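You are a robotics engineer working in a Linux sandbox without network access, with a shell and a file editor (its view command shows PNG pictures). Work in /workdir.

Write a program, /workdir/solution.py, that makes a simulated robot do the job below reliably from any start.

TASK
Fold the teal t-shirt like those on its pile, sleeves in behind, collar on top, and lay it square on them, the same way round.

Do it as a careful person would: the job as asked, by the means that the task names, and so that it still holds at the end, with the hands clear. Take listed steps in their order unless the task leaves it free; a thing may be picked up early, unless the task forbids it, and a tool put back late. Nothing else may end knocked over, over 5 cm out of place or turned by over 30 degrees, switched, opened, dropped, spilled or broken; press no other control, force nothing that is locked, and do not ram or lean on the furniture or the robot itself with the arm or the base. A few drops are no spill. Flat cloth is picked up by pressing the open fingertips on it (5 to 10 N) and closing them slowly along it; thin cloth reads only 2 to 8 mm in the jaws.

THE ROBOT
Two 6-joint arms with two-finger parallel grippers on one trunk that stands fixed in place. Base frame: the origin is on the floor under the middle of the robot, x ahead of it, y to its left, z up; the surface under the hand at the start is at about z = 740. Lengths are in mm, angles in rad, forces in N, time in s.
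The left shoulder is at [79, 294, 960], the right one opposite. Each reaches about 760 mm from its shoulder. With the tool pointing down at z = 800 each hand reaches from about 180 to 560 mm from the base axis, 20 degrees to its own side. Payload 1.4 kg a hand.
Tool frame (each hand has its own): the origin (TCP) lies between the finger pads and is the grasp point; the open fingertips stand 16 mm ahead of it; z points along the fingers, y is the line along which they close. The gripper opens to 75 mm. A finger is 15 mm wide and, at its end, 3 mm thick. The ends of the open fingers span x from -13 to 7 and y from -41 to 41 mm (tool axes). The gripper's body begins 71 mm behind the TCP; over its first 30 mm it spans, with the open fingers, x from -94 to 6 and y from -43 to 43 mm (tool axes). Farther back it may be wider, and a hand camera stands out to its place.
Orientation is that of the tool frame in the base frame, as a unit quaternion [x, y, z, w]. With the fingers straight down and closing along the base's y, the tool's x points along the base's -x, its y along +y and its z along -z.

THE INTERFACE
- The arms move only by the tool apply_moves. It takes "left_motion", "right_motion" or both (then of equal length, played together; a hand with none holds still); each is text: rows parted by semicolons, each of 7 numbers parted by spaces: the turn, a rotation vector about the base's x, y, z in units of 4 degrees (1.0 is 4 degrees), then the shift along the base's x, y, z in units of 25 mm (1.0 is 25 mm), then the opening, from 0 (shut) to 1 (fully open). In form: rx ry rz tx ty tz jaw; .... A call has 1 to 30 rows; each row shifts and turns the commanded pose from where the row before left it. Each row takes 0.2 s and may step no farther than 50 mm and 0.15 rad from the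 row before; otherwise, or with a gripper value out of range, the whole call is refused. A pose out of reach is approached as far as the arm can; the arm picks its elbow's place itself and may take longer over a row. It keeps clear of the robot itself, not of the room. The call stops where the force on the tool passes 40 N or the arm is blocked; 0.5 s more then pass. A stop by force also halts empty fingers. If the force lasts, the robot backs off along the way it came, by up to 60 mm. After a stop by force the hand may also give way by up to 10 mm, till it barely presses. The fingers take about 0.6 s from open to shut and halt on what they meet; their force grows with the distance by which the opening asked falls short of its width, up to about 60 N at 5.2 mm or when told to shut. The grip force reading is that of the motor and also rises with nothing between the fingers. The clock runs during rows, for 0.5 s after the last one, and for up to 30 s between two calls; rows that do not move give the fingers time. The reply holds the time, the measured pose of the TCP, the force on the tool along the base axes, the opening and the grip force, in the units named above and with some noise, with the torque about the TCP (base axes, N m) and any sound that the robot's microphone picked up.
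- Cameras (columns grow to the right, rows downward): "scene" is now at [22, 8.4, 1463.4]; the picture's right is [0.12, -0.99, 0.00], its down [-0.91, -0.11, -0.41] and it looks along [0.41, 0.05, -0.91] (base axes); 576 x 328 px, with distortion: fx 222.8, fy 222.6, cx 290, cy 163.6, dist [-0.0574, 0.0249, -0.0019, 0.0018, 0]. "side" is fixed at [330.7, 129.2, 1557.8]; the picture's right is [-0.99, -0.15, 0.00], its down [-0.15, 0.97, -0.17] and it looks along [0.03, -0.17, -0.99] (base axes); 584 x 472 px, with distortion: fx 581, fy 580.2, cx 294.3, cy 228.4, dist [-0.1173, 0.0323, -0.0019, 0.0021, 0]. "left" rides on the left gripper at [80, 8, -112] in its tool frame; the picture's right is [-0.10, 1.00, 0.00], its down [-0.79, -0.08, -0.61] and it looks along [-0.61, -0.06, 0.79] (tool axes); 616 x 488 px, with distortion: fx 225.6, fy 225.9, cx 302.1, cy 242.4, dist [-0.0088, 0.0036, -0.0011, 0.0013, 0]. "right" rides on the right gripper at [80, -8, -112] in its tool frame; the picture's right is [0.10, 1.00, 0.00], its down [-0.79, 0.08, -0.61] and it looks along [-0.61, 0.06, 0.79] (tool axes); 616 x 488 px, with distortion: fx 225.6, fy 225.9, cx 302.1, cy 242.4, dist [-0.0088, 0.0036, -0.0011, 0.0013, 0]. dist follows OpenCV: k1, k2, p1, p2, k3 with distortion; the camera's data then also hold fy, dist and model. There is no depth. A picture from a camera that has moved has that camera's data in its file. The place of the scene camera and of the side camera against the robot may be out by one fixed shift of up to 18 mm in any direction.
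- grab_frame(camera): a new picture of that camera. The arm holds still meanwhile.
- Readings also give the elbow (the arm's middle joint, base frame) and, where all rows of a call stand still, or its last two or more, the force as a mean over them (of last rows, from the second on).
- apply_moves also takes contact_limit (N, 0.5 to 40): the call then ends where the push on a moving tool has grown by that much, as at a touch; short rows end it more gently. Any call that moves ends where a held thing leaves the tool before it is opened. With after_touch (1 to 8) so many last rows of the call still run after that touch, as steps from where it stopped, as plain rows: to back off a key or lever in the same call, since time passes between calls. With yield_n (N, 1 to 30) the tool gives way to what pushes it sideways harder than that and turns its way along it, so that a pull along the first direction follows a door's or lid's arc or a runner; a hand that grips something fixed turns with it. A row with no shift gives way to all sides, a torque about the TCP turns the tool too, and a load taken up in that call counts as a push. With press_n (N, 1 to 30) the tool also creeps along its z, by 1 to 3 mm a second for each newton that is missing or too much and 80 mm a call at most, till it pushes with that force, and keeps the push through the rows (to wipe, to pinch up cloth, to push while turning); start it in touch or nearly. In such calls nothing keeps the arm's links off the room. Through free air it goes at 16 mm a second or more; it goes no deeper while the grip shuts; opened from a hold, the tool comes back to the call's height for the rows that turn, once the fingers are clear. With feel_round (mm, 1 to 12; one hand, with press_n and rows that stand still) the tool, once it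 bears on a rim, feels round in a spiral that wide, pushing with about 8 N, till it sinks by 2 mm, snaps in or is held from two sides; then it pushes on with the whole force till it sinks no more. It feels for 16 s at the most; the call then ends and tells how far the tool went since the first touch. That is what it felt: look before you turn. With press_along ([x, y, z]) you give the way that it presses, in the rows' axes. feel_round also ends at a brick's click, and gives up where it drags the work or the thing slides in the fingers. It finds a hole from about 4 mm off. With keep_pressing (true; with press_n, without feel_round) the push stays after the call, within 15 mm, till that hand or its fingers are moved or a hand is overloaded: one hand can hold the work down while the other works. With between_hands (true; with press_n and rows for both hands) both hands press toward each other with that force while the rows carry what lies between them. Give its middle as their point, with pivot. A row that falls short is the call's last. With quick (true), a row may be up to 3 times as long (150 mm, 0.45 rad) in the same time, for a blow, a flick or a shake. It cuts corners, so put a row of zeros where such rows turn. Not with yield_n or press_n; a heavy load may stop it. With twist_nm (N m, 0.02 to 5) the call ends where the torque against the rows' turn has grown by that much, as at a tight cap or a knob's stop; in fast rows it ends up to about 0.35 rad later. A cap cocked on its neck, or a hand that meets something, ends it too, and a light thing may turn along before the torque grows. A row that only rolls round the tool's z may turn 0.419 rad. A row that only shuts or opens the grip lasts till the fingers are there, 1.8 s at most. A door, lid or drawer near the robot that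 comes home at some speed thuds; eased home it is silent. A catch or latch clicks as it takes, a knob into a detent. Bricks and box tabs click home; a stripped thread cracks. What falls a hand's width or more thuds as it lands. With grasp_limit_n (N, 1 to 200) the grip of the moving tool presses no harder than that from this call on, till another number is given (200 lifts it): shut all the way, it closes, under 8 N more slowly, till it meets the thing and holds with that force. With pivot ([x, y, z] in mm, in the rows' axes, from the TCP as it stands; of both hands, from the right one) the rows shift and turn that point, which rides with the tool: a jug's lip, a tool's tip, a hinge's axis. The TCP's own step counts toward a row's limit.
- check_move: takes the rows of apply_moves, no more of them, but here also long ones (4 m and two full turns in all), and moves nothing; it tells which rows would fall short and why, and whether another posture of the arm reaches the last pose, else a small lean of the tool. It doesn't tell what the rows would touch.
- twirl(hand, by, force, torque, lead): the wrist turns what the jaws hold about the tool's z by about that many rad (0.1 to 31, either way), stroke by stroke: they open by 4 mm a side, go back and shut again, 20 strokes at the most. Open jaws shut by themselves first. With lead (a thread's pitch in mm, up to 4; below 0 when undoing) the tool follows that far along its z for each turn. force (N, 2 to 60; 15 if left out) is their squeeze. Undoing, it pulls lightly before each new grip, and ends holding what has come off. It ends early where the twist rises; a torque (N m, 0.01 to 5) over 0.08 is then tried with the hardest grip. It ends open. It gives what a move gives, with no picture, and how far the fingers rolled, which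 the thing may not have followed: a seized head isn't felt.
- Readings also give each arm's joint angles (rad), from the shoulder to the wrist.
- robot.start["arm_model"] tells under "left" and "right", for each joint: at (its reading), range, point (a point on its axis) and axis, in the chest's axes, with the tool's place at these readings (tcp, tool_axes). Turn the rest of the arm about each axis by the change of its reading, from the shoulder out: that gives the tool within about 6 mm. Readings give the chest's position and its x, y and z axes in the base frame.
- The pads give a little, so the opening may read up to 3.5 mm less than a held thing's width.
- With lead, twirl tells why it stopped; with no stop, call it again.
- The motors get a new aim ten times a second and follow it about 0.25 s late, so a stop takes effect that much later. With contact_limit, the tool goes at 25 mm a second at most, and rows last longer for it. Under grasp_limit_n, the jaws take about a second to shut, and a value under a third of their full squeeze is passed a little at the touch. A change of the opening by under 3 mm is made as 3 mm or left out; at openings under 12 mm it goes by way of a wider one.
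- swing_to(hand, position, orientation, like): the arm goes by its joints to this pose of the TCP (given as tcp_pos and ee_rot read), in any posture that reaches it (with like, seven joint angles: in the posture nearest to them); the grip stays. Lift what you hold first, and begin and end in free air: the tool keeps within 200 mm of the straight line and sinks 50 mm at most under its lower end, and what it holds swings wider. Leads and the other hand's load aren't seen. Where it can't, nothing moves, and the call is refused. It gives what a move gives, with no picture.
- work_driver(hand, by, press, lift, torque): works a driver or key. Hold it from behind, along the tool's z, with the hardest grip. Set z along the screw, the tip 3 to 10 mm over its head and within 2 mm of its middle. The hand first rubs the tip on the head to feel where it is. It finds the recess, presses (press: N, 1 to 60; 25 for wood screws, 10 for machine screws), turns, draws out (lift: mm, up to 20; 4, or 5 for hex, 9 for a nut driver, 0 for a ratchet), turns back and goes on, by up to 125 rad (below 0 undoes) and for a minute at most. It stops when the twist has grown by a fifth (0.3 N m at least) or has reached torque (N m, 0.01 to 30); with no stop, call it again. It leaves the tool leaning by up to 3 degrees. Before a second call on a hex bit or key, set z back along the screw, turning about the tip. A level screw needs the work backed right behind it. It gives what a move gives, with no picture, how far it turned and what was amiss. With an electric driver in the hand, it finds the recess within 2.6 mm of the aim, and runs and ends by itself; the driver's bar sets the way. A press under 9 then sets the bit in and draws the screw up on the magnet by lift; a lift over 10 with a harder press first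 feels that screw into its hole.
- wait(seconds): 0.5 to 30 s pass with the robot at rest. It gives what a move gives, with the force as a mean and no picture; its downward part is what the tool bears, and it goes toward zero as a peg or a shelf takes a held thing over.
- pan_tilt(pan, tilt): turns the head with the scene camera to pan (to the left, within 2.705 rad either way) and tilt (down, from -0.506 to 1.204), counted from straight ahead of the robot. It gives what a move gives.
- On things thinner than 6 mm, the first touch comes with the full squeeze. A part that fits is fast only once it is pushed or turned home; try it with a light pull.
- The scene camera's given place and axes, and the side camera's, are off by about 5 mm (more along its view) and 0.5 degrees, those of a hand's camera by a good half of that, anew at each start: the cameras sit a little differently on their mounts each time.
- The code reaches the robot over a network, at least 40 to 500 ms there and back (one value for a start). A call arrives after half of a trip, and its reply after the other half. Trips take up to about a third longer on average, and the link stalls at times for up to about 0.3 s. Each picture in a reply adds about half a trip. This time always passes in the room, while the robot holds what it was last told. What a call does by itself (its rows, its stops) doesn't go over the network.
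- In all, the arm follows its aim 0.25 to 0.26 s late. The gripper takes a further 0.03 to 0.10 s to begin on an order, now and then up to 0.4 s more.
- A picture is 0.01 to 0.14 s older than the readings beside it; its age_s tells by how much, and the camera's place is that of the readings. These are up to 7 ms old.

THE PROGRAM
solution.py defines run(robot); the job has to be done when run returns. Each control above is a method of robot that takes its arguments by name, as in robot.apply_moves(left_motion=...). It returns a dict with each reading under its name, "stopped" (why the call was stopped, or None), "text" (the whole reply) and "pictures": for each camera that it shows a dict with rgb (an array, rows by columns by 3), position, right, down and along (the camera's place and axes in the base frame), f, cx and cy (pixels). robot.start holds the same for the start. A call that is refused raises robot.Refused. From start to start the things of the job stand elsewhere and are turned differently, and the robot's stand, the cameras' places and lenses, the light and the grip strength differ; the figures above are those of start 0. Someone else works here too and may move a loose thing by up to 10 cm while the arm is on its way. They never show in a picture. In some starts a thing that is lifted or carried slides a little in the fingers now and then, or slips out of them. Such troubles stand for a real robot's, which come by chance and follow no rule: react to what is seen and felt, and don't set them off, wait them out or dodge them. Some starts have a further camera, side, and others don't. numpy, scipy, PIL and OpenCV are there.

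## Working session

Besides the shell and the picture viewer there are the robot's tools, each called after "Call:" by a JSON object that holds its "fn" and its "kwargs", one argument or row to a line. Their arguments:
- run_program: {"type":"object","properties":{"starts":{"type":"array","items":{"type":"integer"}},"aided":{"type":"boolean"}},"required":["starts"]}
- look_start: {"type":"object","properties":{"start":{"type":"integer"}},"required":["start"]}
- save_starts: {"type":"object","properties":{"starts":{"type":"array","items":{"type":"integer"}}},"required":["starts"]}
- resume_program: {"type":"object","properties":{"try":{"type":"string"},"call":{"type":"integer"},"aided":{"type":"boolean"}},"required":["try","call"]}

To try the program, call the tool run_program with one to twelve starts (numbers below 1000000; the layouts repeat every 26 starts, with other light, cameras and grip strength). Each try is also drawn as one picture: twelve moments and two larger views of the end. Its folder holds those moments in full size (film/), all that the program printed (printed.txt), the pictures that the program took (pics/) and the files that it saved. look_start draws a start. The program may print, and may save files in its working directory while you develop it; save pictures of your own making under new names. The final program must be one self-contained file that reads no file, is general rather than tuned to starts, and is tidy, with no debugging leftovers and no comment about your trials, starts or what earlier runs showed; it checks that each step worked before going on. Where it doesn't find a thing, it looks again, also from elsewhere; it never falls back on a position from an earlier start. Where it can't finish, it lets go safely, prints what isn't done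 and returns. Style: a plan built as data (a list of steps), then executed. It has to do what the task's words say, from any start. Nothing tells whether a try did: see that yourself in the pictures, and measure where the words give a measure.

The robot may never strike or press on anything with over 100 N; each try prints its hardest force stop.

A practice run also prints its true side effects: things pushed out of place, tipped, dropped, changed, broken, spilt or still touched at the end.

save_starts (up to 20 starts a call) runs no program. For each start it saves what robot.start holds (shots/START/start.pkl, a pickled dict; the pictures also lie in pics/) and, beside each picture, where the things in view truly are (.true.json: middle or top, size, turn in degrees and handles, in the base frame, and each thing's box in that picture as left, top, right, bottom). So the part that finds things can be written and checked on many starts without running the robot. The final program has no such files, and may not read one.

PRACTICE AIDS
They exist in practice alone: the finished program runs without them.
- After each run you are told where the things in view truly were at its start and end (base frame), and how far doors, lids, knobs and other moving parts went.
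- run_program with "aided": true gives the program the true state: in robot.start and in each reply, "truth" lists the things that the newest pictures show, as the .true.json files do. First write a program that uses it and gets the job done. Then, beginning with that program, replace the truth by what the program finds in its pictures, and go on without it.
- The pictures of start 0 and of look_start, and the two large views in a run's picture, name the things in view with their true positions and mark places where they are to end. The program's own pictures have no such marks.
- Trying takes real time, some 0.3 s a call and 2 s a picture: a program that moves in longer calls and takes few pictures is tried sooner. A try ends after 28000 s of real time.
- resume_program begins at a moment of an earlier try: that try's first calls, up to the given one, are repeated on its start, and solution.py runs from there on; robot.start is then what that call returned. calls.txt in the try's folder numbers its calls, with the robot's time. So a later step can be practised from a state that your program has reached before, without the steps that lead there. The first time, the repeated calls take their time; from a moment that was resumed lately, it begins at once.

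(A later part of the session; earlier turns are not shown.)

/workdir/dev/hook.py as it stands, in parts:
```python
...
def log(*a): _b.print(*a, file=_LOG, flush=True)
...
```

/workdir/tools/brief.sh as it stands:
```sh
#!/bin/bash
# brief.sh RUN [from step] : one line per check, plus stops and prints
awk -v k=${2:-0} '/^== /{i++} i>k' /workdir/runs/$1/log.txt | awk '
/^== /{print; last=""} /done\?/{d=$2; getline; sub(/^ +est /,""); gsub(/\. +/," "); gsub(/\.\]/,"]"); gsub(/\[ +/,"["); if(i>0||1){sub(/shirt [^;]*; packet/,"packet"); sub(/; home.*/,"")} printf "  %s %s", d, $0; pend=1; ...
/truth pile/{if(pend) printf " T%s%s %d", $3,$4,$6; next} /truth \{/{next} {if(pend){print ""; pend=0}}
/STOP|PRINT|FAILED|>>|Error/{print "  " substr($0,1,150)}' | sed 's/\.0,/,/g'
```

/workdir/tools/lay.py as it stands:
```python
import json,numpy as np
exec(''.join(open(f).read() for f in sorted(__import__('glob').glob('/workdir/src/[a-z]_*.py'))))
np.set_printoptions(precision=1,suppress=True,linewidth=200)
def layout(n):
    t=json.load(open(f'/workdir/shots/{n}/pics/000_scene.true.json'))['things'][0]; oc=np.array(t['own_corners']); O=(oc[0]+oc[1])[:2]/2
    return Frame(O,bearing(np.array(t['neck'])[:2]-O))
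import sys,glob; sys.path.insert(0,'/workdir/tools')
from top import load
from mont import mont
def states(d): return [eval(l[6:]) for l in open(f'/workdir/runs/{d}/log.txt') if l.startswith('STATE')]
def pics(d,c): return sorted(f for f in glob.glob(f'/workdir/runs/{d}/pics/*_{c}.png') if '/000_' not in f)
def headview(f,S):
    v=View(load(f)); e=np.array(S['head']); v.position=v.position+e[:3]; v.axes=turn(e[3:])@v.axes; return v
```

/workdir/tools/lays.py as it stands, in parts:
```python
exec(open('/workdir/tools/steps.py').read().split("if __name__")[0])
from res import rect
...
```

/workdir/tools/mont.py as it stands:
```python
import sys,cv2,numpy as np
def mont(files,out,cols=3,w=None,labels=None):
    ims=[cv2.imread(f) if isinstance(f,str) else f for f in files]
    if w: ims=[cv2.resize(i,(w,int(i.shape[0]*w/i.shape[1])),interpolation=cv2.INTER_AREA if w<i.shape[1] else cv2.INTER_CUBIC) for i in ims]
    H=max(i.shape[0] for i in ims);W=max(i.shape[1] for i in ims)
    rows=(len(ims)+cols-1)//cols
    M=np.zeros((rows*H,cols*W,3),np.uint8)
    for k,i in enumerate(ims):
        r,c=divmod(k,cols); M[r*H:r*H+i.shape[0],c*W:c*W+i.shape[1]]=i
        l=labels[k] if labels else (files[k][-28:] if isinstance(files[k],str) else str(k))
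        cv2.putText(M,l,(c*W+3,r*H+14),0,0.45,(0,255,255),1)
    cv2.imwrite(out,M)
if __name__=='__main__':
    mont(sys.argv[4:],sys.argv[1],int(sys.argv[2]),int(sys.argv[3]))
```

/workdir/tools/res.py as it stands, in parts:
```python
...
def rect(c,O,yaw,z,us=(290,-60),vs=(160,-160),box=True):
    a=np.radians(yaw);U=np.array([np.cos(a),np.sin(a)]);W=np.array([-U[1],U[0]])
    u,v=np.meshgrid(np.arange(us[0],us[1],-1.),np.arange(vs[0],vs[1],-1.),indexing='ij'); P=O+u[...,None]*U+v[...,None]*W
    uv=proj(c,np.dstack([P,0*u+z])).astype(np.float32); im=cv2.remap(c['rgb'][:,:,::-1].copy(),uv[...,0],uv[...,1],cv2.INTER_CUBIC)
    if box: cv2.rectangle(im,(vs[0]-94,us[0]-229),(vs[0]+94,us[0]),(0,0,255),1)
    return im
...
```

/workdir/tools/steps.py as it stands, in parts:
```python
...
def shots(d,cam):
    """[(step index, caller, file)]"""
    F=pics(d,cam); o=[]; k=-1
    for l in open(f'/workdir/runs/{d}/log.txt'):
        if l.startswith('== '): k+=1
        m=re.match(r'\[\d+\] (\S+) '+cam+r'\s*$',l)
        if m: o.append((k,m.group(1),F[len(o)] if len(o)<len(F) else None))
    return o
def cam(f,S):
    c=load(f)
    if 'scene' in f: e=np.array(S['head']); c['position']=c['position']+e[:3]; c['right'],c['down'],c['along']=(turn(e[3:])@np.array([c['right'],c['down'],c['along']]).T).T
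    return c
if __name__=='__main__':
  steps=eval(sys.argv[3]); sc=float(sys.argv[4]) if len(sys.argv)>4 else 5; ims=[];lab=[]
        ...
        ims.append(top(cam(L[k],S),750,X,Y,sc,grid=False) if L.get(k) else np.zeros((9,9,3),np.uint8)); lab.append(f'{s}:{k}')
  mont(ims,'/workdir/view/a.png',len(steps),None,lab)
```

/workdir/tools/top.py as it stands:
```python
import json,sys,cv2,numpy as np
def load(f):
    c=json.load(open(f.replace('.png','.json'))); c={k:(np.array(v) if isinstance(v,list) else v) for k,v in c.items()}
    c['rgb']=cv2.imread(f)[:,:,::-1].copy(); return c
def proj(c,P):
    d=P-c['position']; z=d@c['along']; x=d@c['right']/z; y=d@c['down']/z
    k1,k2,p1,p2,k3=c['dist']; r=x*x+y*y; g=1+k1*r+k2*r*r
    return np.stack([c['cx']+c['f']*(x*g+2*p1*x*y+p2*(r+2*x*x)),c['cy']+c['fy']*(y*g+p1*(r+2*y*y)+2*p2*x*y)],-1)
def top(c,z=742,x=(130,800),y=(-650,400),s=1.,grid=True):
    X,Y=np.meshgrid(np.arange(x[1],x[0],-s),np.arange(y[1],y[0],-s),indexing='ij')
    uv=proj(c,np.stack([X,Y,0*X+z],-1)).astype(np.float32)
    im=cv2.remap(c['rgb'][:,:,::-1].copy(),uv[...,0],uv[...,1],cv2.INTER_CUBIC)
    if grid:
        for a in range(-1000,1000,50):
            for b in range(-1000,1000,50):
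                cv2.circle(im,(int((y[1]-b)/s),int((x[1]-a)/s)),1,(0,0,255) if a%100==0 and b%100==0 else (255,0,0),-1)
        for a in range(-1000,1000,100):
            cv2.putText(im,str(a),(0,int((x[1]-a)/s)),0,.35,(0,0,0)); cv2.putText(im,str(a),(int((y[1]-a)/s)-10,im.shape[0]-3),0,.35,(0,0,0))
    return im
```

Call:
{"fn": "resume_program", "kwargs": {
  "try": "025_start3",
  "call": 101,
  "aided": true
}}

```text
start 3: the program ran to its end; ended at 275 s after 41 calls; force stops 0; side effects: none; picture: runs/031_start3/film.png
truly, at the start (base frame, mm): teal t-shirt middle [425.0, -92.0, 742.0], its own corners (two of the hem, then the upper outer ends) [[214.0, -284.0, 742.0], [176.0, 47.0, 742.0], [511.0, 171.0, 743.0], [568.0, -330.0, 743.0]], the middle of its top edge [627.0, -69.0, 742.0], 100% lying open; folded teal t-shirt middle [382.0, -457.0, 771.0], turned -67.0 degrees; folded teal t-shirt middle [390.0, -450.0, 750.0], turned -69.0 degrees
truly, at the end (base frame, mm): teal t-shirt middle [378.0, -451.0, 793.0], its own corners (two of the hem, then the upper outer ends) [[447.0, -346.0, 786.0], [470.0, -499.0, 788.0], [403.0, -377.0, 798.0], [420.0, -505.0, 800.0]], the middle of its top edge [498.0, -433.0, 781.0], 29% lying open; folded teal t-shirt middle [383.0, -452.0, 771.0], turned -80.0 degrees; folded teal t-shirt middle [392.0, -443.0, 750.0], turned -80.0 degrees
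```

Call:
{"fn": "resume_program", "kwargs": {
  "try": "025_start20",
  "call": 101,
  "aided": true
}}

```text
start 20: the program ran to its end; ended at 336 s after 86 calls; force stops 0; side effects: none; picture: runs/032_start20/film.png
truly, at the start (base frame, mm): teal t-shirt middle [591.0, 49.0, 742.0], its own corners (two of the hem, then the upper outer ends) [[317.0, -33.0, 742.0], [426.0, 282.0, 742.0], [782.0, 250.0, 743.0], [617.0, -227.0, 743.0]], the middle of its top edge [782.0, -17.0, 742.0], 100% lying open
truly, at the end (base frame, mm): teal t-shirt middle [554.0, -451.0, 790.0], its own corners (two of the hem, then the upper outer ends) [[639.0, -375.0, 784.0], [586.0, -557.0, 751.0], [609.0, -421.0, 791.0], [598.0, -520.0, 786.0]], the middle of its top edge [681.0, -471.0, 772.0], 31% lying open
slide the pile back: no way is found to slide the pile
slide the pile back: no way is found to slide the pile
slide the pile back: no way is found to slide the pile
FAILED slide the pile back
```

Call:
{"fn": "resume_program", "kwargs": {
  "try": "025_start13",
  "call": 123,
  "aided": true
}}

```text
start 13: the program ran to its end; ended at 460 s after 78 calls; force stops 0; side effects: none; picture: runs/033_start13/film.png
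truly, at the start (base frame, mm): teal t-shirt middle [536.0, -44.0, 742.0], its own corners (two of the hem, then the upper outer ends) [[347.0, -257.0, 742.0], [273.0, 67.0, 742.0], [592.0, 228.0, 743.0], [704.0, -264.0, 743.0]], the middle of its top edge [734.0, 1.0, 742.0], 100% lying open
truly, at the end (base frame, mm): teal t-shirt middle [517.0, -529.0, 794.0], its own corners (two of the hem, then the upper outer ends) [[604.0, -469.0, 788.0], [597.0, -601.0, 789.0], [566.0, -498.0, 795.0], [551.0, -591.0, 799.0]], the middle of its top edge [628.0, -530.0, 769.0], 28% lying open; folded teal t-shirt middle [504.0, -524.0, 771.0], turned -89.0 degrees; folded teal t-shirt middle [515.0, -524.0, 750.0], turned -90.0 degrees
```

```bash
cd /workdir; for r in 031_start3 032_start20 033_start13; do echo "#$r"; tools/brief.sh $r 0 | grep -v "^==\|PRINT" | sed 's/packet[^;]*; //' | uniq | head -12; done
cat > tools/fin.py <<'E'
# fin.py RUN... : the packet after the lay (side camera if any, else head) and at the end (head), in the pile's frame
exec(open('/workdir/tools/steps.py').read().split("if __name__")[0])
from res import rect
rows=[[],[]]
for d in sys.argv[1:]:
    St=states(d); names=[l[3:] for l in open(f'/workdir/runs/{d}/log.txt') if l.startswith('== ')]
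    j=[i for i,n in enumerate(names) if n.startswith('lay') and i<len(St)]
    for r,k in enumerate((j[0],len(St)-1) if j else (None,None)):
        if k is None: rows[r].append(np.zeros((300,260,3),np.uint8)); continue
        S=St[k]; c='side' if r==0 and pics(d,'side') else 'scene'
        f=[f for i,w,f in shots(d,c) if i==k and w.startswith('side<')][0]
        im=rect(cam(f,S),np.array(S['pile'][:2]),S['pile'][2],793,(268,-32),(130,-130)); cv2.putText(im,d.split('start')[1],(2,14),0,.5,(0,255,255)); rows[r].append(im)
if os.environ.get('ONE'):
    R=rows[0]; n=int(os.environ['ONE']); R+=[0*R[0]]*(-len(R)%n); rows=[R[i:i+n] for i in range(0,len(R),n)]
im=np.vstack([np.hstack(r) for r in rows]); k=float(os.environ.get('K',1)); cv2.imwrite('/workdir/view/a.png',cv2.resize(im,None,fx=k,fy=k,interpolation=cv2.INTER_AREA))
E
python3 tools/fin.py 031_start3 032_start20 033_start13
```

```text
#031_start3
  False pile [381 -456] 21; base [386 -453] 19 T[382,-457, 23 T[390,-450, 21
  True pile [338 -163] -2; base [348 -161] -1
  False pile [338 -163] -2; base [348 -161] -1
  True pile [338 -163] -2; base [348 -161] -1
  False pile [349 -167] 2; base [348 -155] 2
  True pile [391 -464] 11; base [390 -449] 11 T[383,-452, 10 T[392,-443, 10
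#032_start20
  False pile [573 -434] -27; base [588 -436] -29
  False pile [550 -510] -19; base [564 -509] -19
  False pile [556 -423] 19; base [570 -425] 16
  False pile [530 -344] 29; base [540 -346] 26
  False pile [499 -264] 21; base [512 -265] 19
  True pile [469 -149] 12; base [482 -147] 11
  False pile [469 -149] 12; base [482 -147] 11
  True pile [469 -149] 12; base [482 -147] 11
  False pile [482 -160] 9; base [481 -148] 10
  False pile [526 -223] 40; base [515 -207] 40
  False pile [586 -352] 23; base [585 -326] 23
  False pile [551 -431] 79; base [552 -432] 79
#033_start13
  False pile [514 -540] 2; base [528 -540] -0 T[518,-539, 5 T[530,-531, 3
  False pile [516 -444] 4; base [530 -449] 3 T[518,-443, 7 T[528,-440, 5
  False pile [509 -358] 6; base [523 -361] 4 T[509,-357, 9
  False pile [491 -280] 32; base [499 -280] 31
  True pile [443 -152] 7; base [455 -150] 7
  False pile [443 -152] 7; base [455 -150] 7
  True pile [443 -152] 7; base [455 -150] 7
  False pile [448 -147] 7; base [447 -147] 7
  False pile [452 -214] 3; base [452 -214] 3
  False pile [482 -295] 18; base [482 -296] 19 T[467,-296, 22
  True pile [516 -529] -4; base [516 -530] -4 T[504,-524, 1 T[515,-524, 0
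```

View /workdir/view/a.png

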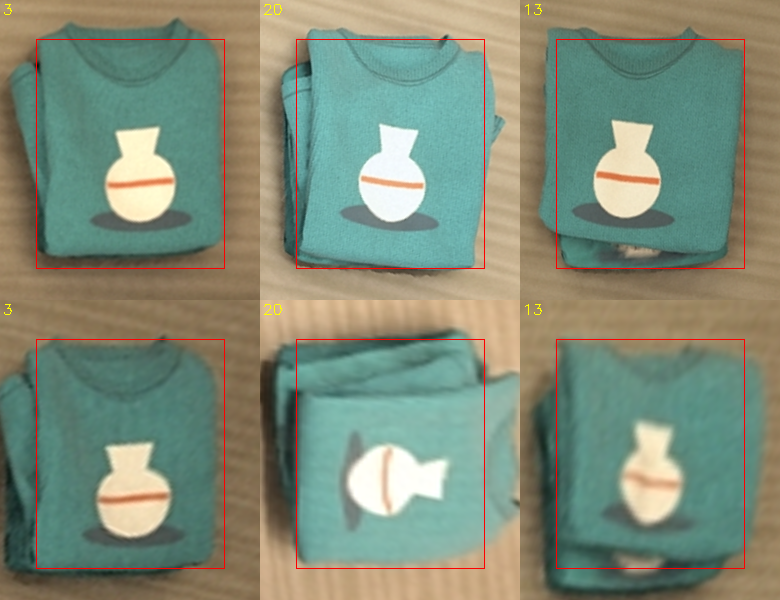

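```bash
cd /workdir && ls && wc -l src/*.py dev/*.py tools/* && cat build.sh && cat src/g_job.py
```

```text
build.sh
dev
log.txt
pics
runs
shots
solution.py
src
start0
tools
view
   115 src/a_geom.py
    82 src/b_arm.py
   129 src/c_rig.py
   226 src/d_vision.py
    96 src/e_carry.py
   188 src/f_routes.py
   411 src/g_job.py
     4 dev/S0.py
    27 dev/arm.py
    90 dev/base.py
    23 dev/e1.py
    22 dev/e2.py
    23 dev/e3.py
    40 dev/e4.py
    25 dev/e5.py
    26 dev/fake.py
    69 dev/hook.py
    30 dev/kin.py
   178 dev/lib.py
     9 dev/mkall.py
     4 dev/mkres.py
   397 dev/old2_e_job.py
   219 dev/old_e_job.py
    61 dev/prim.py
     3 dev/which.py
    28 dev/x1.py
    34 dev/x2.py
    21 dev/x3.py
    83 dev/x4.py
    25 dev/x5.py
    44 dev/x6.py
    69 dev/x7.py
    26 dev/x8.py
     2 dev/x9.py
     6 tools/brief.sh
    45 tools/calfit.py
    43 tools/calfit2.py
    39 tools/camerr.py
    43 tools/dry.py
    15 tools/fin.py
    13 tools/lay.py
    11 tools/lays.py
    14 tools/mont.py
    19 tools/res.py
     3 tools/sec.sh
     7 tools/seq.py
    13 tools/sheet.py
    10 tools/show.py
    23 tools/steps.py
    24 tools/t_cal.py
    12 tools/tab.py
    19 tools/top.py
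    10 tools/widths.py
    15 tools/zoom.py
  3213 total
#!/bin/bash
# build.sh [extra dev files...]
cd /workdir; cat src/[a-z]_*.py "$@" > solution.py; python3 -c "import ast;ast.parse(open('solution.py').read())"


# ---------------------------------------------------------------- the job

HEAD_POSES = [dict(pan=-0.22, tilt=1.05), dict(pan=-0.6, tilt=1.0), dict(pan=0.15, tilt=1.0), dict(pan=-0.22, tilt=0.8)]
# Poses from which the left hand looks at the flat shirt, mirrored for the right: x, y, z, yaw, lean, toward.
SURVEY = [(330, 170, 900, -15, 0, 0), (400, 190, 850, -70, 25, -90), (540, 260, 880, -85, 15, 20),
          (650, 170, 880, -80, 42, -15), (560, 160, 840, 0, 22, -10), (350, 150, 880, 40, 8, 180)]
HEM_PLACE = vec(252, 0)         # with its hem here, both hands reach all of the shirt


class Job:
    """The robot, what is known of the shirt and the pile, and the steps that fold the one onto the other."""

    def __init__(self, robot):
        self.rig = Rig(robot)
        self.head_pose, self.head_error = None, np.zeros(6)
        self.view = None                    # the picture on which the present move is planned
        self.shirt = self.packet = None     # the shirt's frame before and after it is folded in half
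        self.halves = {"left": SHIRT_HALF, "right": SHIRT_HALF}
        self.pile = self.base = None        # the frames of the pile's upper and lower shirt
        self.home = None                    # where the lower one lay before it was slid
        self.calibrated = self.laid = False

    # ------------------------------------------------------------ looking

    def head_view(self):
        view = View(self.rig.picture("scene"))
        view.position, view.axes = view.position + self.head_error[:3], turn(self.head_error[3:]) @ view.axes
        return view

    def hand_view(self, hand):
        view = View(self.rig.picture(hand))
        view.position, view.axes = hand_camera(hand, self.rig.reading(hand), view, self.rig.model[hand])
        return view

    def look(self, *finders):
        """Runs the finders on a new picture, and on pictures with the head turned elsewhere if they fail."""
        for pose in HEAD_POSES:
            if pose is not self.head_pose:
                self.rig.reply, self.head_pose = self.rig.robot.pan_tilt(**pose), pose
            self.view = self.head_view()
            try:
                return [find(self.view) for find in finders]
            except Trouble:
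                if pose is HEAD_POSES[-1]:
                    raise

    def check_unmoved(self):
        """Makes sure that no cloth has come to lie where the table was bare when the move was planned."""
        places = grid(Frame((0, 0), 0), np.arange(180, 900, 4.0), np.arange(-720, 480, 4.0))
        bare = cv2.erode((self.view.sample(self.view.wood, places, TABLE) > 0.5).astype(np.uint8), np.ones((5, 5))) > 0
        beside = cv2.dilate((self.view.sample(self.view.teal, places, TABLE) > 0).astype(np.uint8), np.ones((15, 15))) > 0
        view = self.head_view()
        if np.sum(bare & beside & (view.sample(view.teal, places, TABLE) > 0)) > 60:
            raise Trouble("something has been moved")

    def outline(self):
        return joined(self.halves["left"], self.halves["right"])

    def on_pile(self, places):
        return self.pile is not None and np.linalg.norm(places - middle(self.pile), axis=-1) < 140

    def find_shirt(self, view):
        """Finds the shirt before it is folded in half, and tells how well its outline matches."""
        yaws = self.shirt.yaw + np.arange(-30, 31, 3) if self.shirt else range(-180, 180, 6)
        found, match = search(view, self.outline(), CLOTH + 2, self.on_pile, yaws)
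        if match < 0.45:
            raise Trouble("the shirt is not in view")
        self.shirt = found
        self.track(view, lambda u, v: u > -50)
        return match

    def track(self, view, keep):
        """Follows the shirt by the parts of its outline that `keep` picks by their u and v."""
        points = view.edges()
        local = self.shirt.to_local(points)
        points = points[keep(*local.T) & (np.abs(self.outline().distance(local)) < 45)]
        if len(points) > 40:
            self.shirt = fit_frame(thinned(points, 300), self.outline(), self.shirt, (20, 5, 2))

    def find_packet(self, view):
        found, match = search(view, BOX, TABLE + 12, self.on_pile, self.packet.yaw + np.arange(-40, 41, 5))
        if match < 0.55:
            raise Trouble("the folded shirt is not in view")
        points = view.edges(TABLE + 8)
        local = found.to_local(points)
        self.packet = fit_frame(points[(np.abs(BOX.distance(local)) < 30) & (local[:, 0] < 190)], BOX, found, (10, 4))

    def find_pile(self, view):
        """Finds the pile by the print on its top, which lies toward the folded edge."""
        top = PILE_TOP + 14 * self.laid
        motif = find_motif(view, top)
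        frame, outline = (self.packet, BOX) if self.packet else (self.shirt, self.outline())

        def elsewhere(places):
            away = np.linalg.norm(places - motif, axis=-1)
            near = (away > 90) & (away < 240) & (not self.laid)
            away[near] += 240 * (outline.distance(frame.to_local(places[near])) < 12)
            return away > 240

        found = search(view, BOX, (TABLE + top) / 2, elsewhere, range(-90, 90, 5))[0]
        quarters = np.round(bearing((LENGTH / 2, 0) - found.to_local(motif)) / 90)
        guess = around(middle(found), wrap(found.yaw + 90 * quarters))
        self.pile, self.base = fit_pile(view, guess, motif, top, 5 if self.laid else 0.3)

    def survey(self):
        """Finds the shirt and the pile, and measures the errors of the arms and cameras against the flat shirt."""
        rig = self.rig
        rig.park()
        self.shirt = self.pile = None
        self.look(self.find_shirt, self.find_pile)
        sights = []
        for x, y, z, yaw, lean, toward in SURVEY:
            rig.swing({h: (vec(x, s * y, z), hand_pose(s * yaw, lean, s * toward), JAW_MAX) for h, s in SIDE.items()}, hold=1)
            for hand in HANDS:
                view = View(rig.picture(hand))
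                seen = camera_over_shirt(view, self.shirt, (20, 4))
                if seen:
                    sights.append((hand, rig.reading(hand), view, seen))
        rig.park()
        self.check_unmoved()
        if min(sum(sight[0] == hand for sight in sights) for hand in HANDS) < 2:
            raise Trouble("the hands' cameras don't make out the shirt")
        rig.model, self.head_error, self.shirt = calibrate(self.view, self.shirt, sights)
        self.calibrated = True

    def is_surveyed(self):
        return self.calibrated

    # ------------------------------------------------------------ taking hold and letting go

    def approach(self, goals):
        if room_along({h: [goal] for h, goal in goals.items()}) < -14:
            raise Trouble("the place is out of reach")
        self.rig.swing(goals, hold=1)
        self.check_unmoved()

    def pinch(self, grips):
        """Presses the open fingertips on the cloth and closes them along it."""
        rig, press = self.rig, dict(press_n=7, press_along=[0, 0, -1])
        rig.move({h: [g.waypoint(32)] for h, g in grips.items()})
        rig.move({h: [g.waypoint(9)] for h, g in grips.items()}, step=12)
        for _ in range(4):
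            rig.play({h: [(*rig.aim[h], g.opening)] * 4 for h, g in grips.items()}, **press)
            if all(rig.push(h) > 3 for h in grips):
                break
        rows = {}
        for hand, grip in grips.items():
            tip, axes = rig.aim[hand]
            rows[hand] = [(tip - at(grip.outward, 0) * (grip.opening - max(opening, 4)) / 2, axes, opening)
                          for opening in (*np.linspace(grip.opening, 14, 5)[1:], 0, 0, 0, 0)]
        rig.play(rows, **press)
        for hand in grips:
            rig.aim[hand][0][2] = rig.reading(hand)[0][2] - 1.5      # pressing has moved the aim

    def take(self, grips):
        """Pinches till every hand holds cloth; a hand that has missed tries again farther in."""
        for depth in (0, 10, 20):
            self.pinch({h: g.deeper(depth) for h, g in grips.items()})
            grips = {h: g for h, g in grips.items() if not self.rig.holds(h)}
            if not grips:
                return
            self.rig.move({h: [(self.rig.pose(h)[0] + 20 * UP, g.axes, 0)] for h, g in grips.items()})
        raise Trouble("the fingers get no hold of the cloth")

    def carry(self, ways, step):
        """Takes the held cloth along the ways. If a hand loses it or is stopped, the cloth is laid back."""
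        rig = self.rig
        ways = {h: [(*rig.pose(h), 0)] + way for h, way in ways.items()}
        arrived = rig.move({h: way[1:] for h, way in ways.items()}, step=step)
        holding = [h for h in ways if rig.holds(h)]
        if arrived and len(holding) == len(ways):
            return
        if holding:
            passed = rig.progress(holding[0], ways[holding[0]])
            rig.move({h: [(tip + 6 * UP, axes, 0) for tip, axes, _ in way[passed::-1]] for h, way in ways.items()}, step=step)
        raise Trouble("the cloth has slipped from the fingers" if len(holding) < len(ways) else "the arm was stopped")

    def let_go(self, sweeps, opening=36):
        """Opens the jaws, strokes the edge that stood between them flat, and takes the hands up and away."""
        rig, ways = self.rig, {}
        rig.move({h: [(*rig.pose(h), opening)] for h in sweeps})
        for hand, sweep in sweeps.items():
            tip, axes = rig.pose(hand)
            tips = [tip + at(sweep, z) for z in (2, 32, 85)]
            leans = LEANS @ axes
            ways[hand] = [(t, fitting(hand, [t], leans), opening) for t in tips]
        rig.move(ways, step=16)
        rig.park(sweeps)

    def withdraw(self):
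        """Sets down what the hands still hold and takes them out of the way."""
        rig, ways = self.rig, {}
        for hand in filter(rig.holds, HANDS):
            tip, axes = rig.pose(hand)
            rest = (PILE_TOP if self.on_pile(tip[:2]) else TABLE) + 30
            ways[hand] = [(at(tip, min(tip[2], rest)), axes, 0)]
        if ways:
            rig.move(ways, step=16)
        low = [h for h in HANDS if rig.pose(h)[0][2] < TABLE + 130]
        if low:
            self.let_go({h: vec(0, 0) for h in low})
        rig.park()

    # ------------------------------------------------------------ bringing the shirt within reach

    def work_place(self):
        """Where the flat shirt is to lie: in the middle, or as far beside that as the pile demands."""
        places = (Frame(HEM_PLACE + (0, y), 0) for y in range(0, 200, 10))
        return best_of(places, lambda place: clearance(SHIRT, place, self.pile) - 50)

    def is_centred(self):
        self.look(self.find_shirt, self.find_pile)
        du, dv = self.work_place().to_local(self.shirt.xy(240, 0)) - (240, 0)
        return -18 < du < 25 and abs(dv) < 35 and abs(wrap(self.shirt.yaw)) < 8 and clearance(SHIRT, self.shirt, self.pile) > 25

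    def centre_shirt(self):
        goal = self.work_place()
        grips, ways = drag_route(self.shirt, goal)
        self.approach({h: g.waypoint(70) for h, g in grips.items()})
        self.take(grips)
        self.carry(ways, 14)
        self.shirt = goal
        self.let_go({h: side * 32 * goal.v for h, side in SIDE.items()}, 30)

    # ------------------------------------------------------------ folding

    def overhang(self, hand):
        """Points of the cloth's edge, in the shirt's frame, that lie well beyond the line of a side's fold."""
        points = self.view.edges()
        local = self.shirt.to_local(points[~self.on_pile(points)])
        out = SIDE[hand] * local[:, 1]
        return local[(out > 128) & (out < 275) & (np.abs(local[:, 0] - 220) < 230)]

    def side_is_in(self, hand):
        def find(view):
            matches = []
            for self.halves[hand] in (SHIRT_HALF, STRIP_HALF):
                matches.append(search(view, self.outline(), CLOTH + 2, self.on_pile, self.shirt.yaw + np.arange(-20, 21, 4))[1])
            self.halves[hand] = (SHIRT_HALF, STRIP_HALF)[np.argmax(matches)]
            self.find_shirt(view)

        self.look(find)
        return len(self.overhang(hand)) < 12

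    def fold_side(self, hand):
        """Draws the sleeve low across the back, which takes the whole side with it."""
        side, spot, rest = SIDE[hand], CUFF, SLEEVE_REST
        overhang = self.overhang(hand) * (1, side)
        farthest = overhang[np.argmax(overhang[:, 1])]
        flat = self.halves[hand] is SHIRT_HALF and farthest[1] > CUFF[1]
        if not flat:        # only a part still lies outside: that is laid over the fold's line
            spot = farthest - (0, 18)
            rest = (spot[0], 180 - spot[1])
        self.approach({hand: side_grip(hand, self.shirt, *spot).waypoint(90)})
        if flat:
            self.track(self.hand_view(hand), lambda u, v: (side * v > 0) & (u > 100))
        shirt = self.shirt
        self.take({hand: side_grip(hand, shirt, *spot)})
        target = at(shirt.xy(rest[0], side * rest[1]), TABLE + 14)
        axes = free_axes(hand, [target], shirt.yaw, hand_pose(shirt.yaw, 30, shirt.yaw + side * 90))
        self.carry({hand: arc(self.rig.pose(hand), (target, axes), 14)}, 40)
        self.let_go({hand: -side * 36 * shirt.v}, 16)

    def strip_middle(self, u):
        """The v of the middle between the strip's sides, near a given u."""
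        along, across = self.shirt.to_local(self.view.edges(CLOTH + 3)).T
        sides = [across[(np.abs(along - u) < 30) & (np.abs(s * across - 92) < 35)] for s in (1, -1)]
        return np.mean([np.median(side) for side in sides]) if all(map(len, sides)) else 0.0

    def is_halved(self):
        def find(view):
            yaws = self.shirt.yaw + np.arange(-20, 21, 4)
            found, match = search(view, BOX, TABLE + 12, self.on_pile, yaws)
            if match > search(view, STRIP, CLOTH + 2, self.on_pile, yaws)[1]:
                self.packet = found
                self.find_packet(view)
            else:
                self.find_shirt(view)

        self.look(find)
        return self.packet is not None

    def fold_in_half(self):
        shirt, ways = self.shirt, {}
        hem, shoulders = self.strip_middle(40), self.strip_middle(385)
        grips = {h: end_grip(h, shirt.xy(26, hem + side * 70), shirt.yaw, shirt.yaw + 180, 40, TABLE + 3)
                 for h, side in SIDE.items()}
        self.approach({h: g.waypoint(70) for h, g in grips.items()})
        self.take(grips)
        for hand, side in SIDE.items():
            target = at(shirt.xy(HEM_REST, shoulders + side * 71), TABLE + 26)
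            axes = rolled_axes(hand, [target, target + at(36 * shirt.u, 0)], grips[hand].axes, shirt.v)
            ways[hand] = arc(self.rig.pose(hand), (target, axes), 20)
        self.carry(ways, 40)
        self.let_go({h: 36 * shirt.u for h in HANDS})

    # ------------------------------------------------------------ turning the folded shirt round

    def is_turned(self):
        self.look(self.find_packet)
        return abs(wrap(self.packet.yaw + 180)) < 25

    def turn_packet(self):
        """Drags the folded shirt by a corner till its folded edge faces away from the robot."""
        rig = self.rig
        grip, way, frames = turning_route(self.packet)
        self.approach({"left": grip.waypoint(70)})
        self.take({"left": grip})
        rig.move({"left": way}, step=22)
        self.packet = frames[rig.progress("left", way)]
        self.let_go({"left": -30 * heading(self.packet.yaw - DIAGONAL)})

    # ------------------------------------------------------------ sliding the pile

    def push_pile(self, push):
        """Makes a push; only its beginning if the fingertips can't spread enough to steer the pile."""
        rig, hand = self.rig, "right"
        steers = min(push_waypoint(push, f)[2] for f in (0, 0.5, 1)) > 45
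        part = 1 if steers else min(1, 90 / abs(push.length))
        stages = np.linspace(0, part, 9)
        way = [push_waypoint(push, f) for f in stages]
        self.approach({hand: push_waypoint(push, 0, 30, 70)})
        if rig.move({hand: [push_waypoint(push, 0, 30)]}, step=20):
            rig.move({hand: way}, step=12)
        reached = stages[rig.progress(hand, way)]
        rig.move({hand: [push_waypoint(push, reached, 25, up) for up in (4, 85)]}, step=25)
        rig.park([hand])

    def pile_is_near(self):
        self.look(self.find_pile, self.find_packet)
        self.home = self.home or self.base
        return abs(self.pile.yaw - 3) < 20 and flip_room(self.packet, self.pile) > -4

    def fetch_pile(self):
        """Slides the pile up beside the folded shirt, where both hands reach over it."""
        def misfit(place):
            return np.hypot((middle(place)[0] - 415) / 90, (place.yaw - 2) / 20)

        def will_do(place):
            return flip_room(self.packet, around(middle(place) + (0, -8), place.yaw)) > 0

        y = self.packet.to_world(BOX.corners)[:, 1].min() - 128
        self.push_pile(plan_pushes(self.base, y, range(-10, 15, 4), misfit, will_do, y)[0])

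    def pile_is_home(self):
        self.look(self.find_pile)
        distance, degrees = apart(self.base, self.home)
        return distance < 25 and degrees < 20

    def return_pile(self):
        def misfit(place):
            return np.hypot(*np.divide(apart(place, self.home), (18, 18)))

        yaws = self.home.yaw + np.arange(-16, 17, 2)
        self.push_pile(plan_pushes(self.base, middle(self.home)[1], yaws, misfit, bool, -100)[0])

    # ------------------------------------------------------------ laying the shirt on the pile

    def is_laid(self):
        return self.laid

    def lay_on_pile(self):
        """Lifts the shirt by its folded edge and lays it on the pile from the collar on, which turns it face up."""
        grips = edge_grips(self.packet)
        out, back = (edge_ways(grips, stations) for stations in flip_stations(self.packet, self.pile))
        self.approach({h: g.waypoint(70) for h, g in grips.items()})
        self.take(grips)
        self.carry(out, 16)
        self.head_view()
        self.rig.move(back, step=14)
        self.laid = True
        self.let_go({h: -33 * self.pile.u for h in HANDS})


# ---------------------------------------------------------------- the plan

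Step = namedtuple("Step", "name is_done act arguments tries")

PLAN = [Step("look the table over", Job.is_surveyed, Job.survey, (), 3),
        Step("draw the shirt within reach", Job.is_centred, Job.centre_shirt, (), 4),
        Step("fold the left side in", Job.side_is_in, Job.fold_side, ("left",), 4),
        Step("fold the right side in", Job.side_is_in, Job.fold_side, ("right",), 4),
        Step("fold the hem up to the collar", Job.is_halved, Job.fold_in_half, (), 4),
        Step("turn the folded shirt round", Job.is_turned, Job.turn_packet, (), 4),
        Step("slide the pile within reach", Job.pile_is_near, Job.fetch_pile, (), 6),
        Step("lay the shirt on the pile", Job.is_laid, Job.lay_on_pile, (), 3),
        Step("slide the pile back", Job.pile_is_home, Job.return_pile, (), 6)]


def carry_out(job, step):
    """Looks whether a step is done and acts if it isn't, over and over. False when its tries are used up."""
    for left in range(step.tries, -1, -1):
        try:
            if step.is_done(job, *step.arguments):
                return True
            if left:
                step.act(job, *step.arguments)
        except (Trouble, job.rig.robot.Refused) as trouble:
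            print(f"{step.name}: {trouble}")
            job.withdraw()
    return False


def run(robot):
    job = Job(robot)
    for number, step in enumerate(PLAN):
        if not carry_out(job, step):
            print("Not done: " + "; ".join(s.name for s in PLAN[number:]))
            return
```

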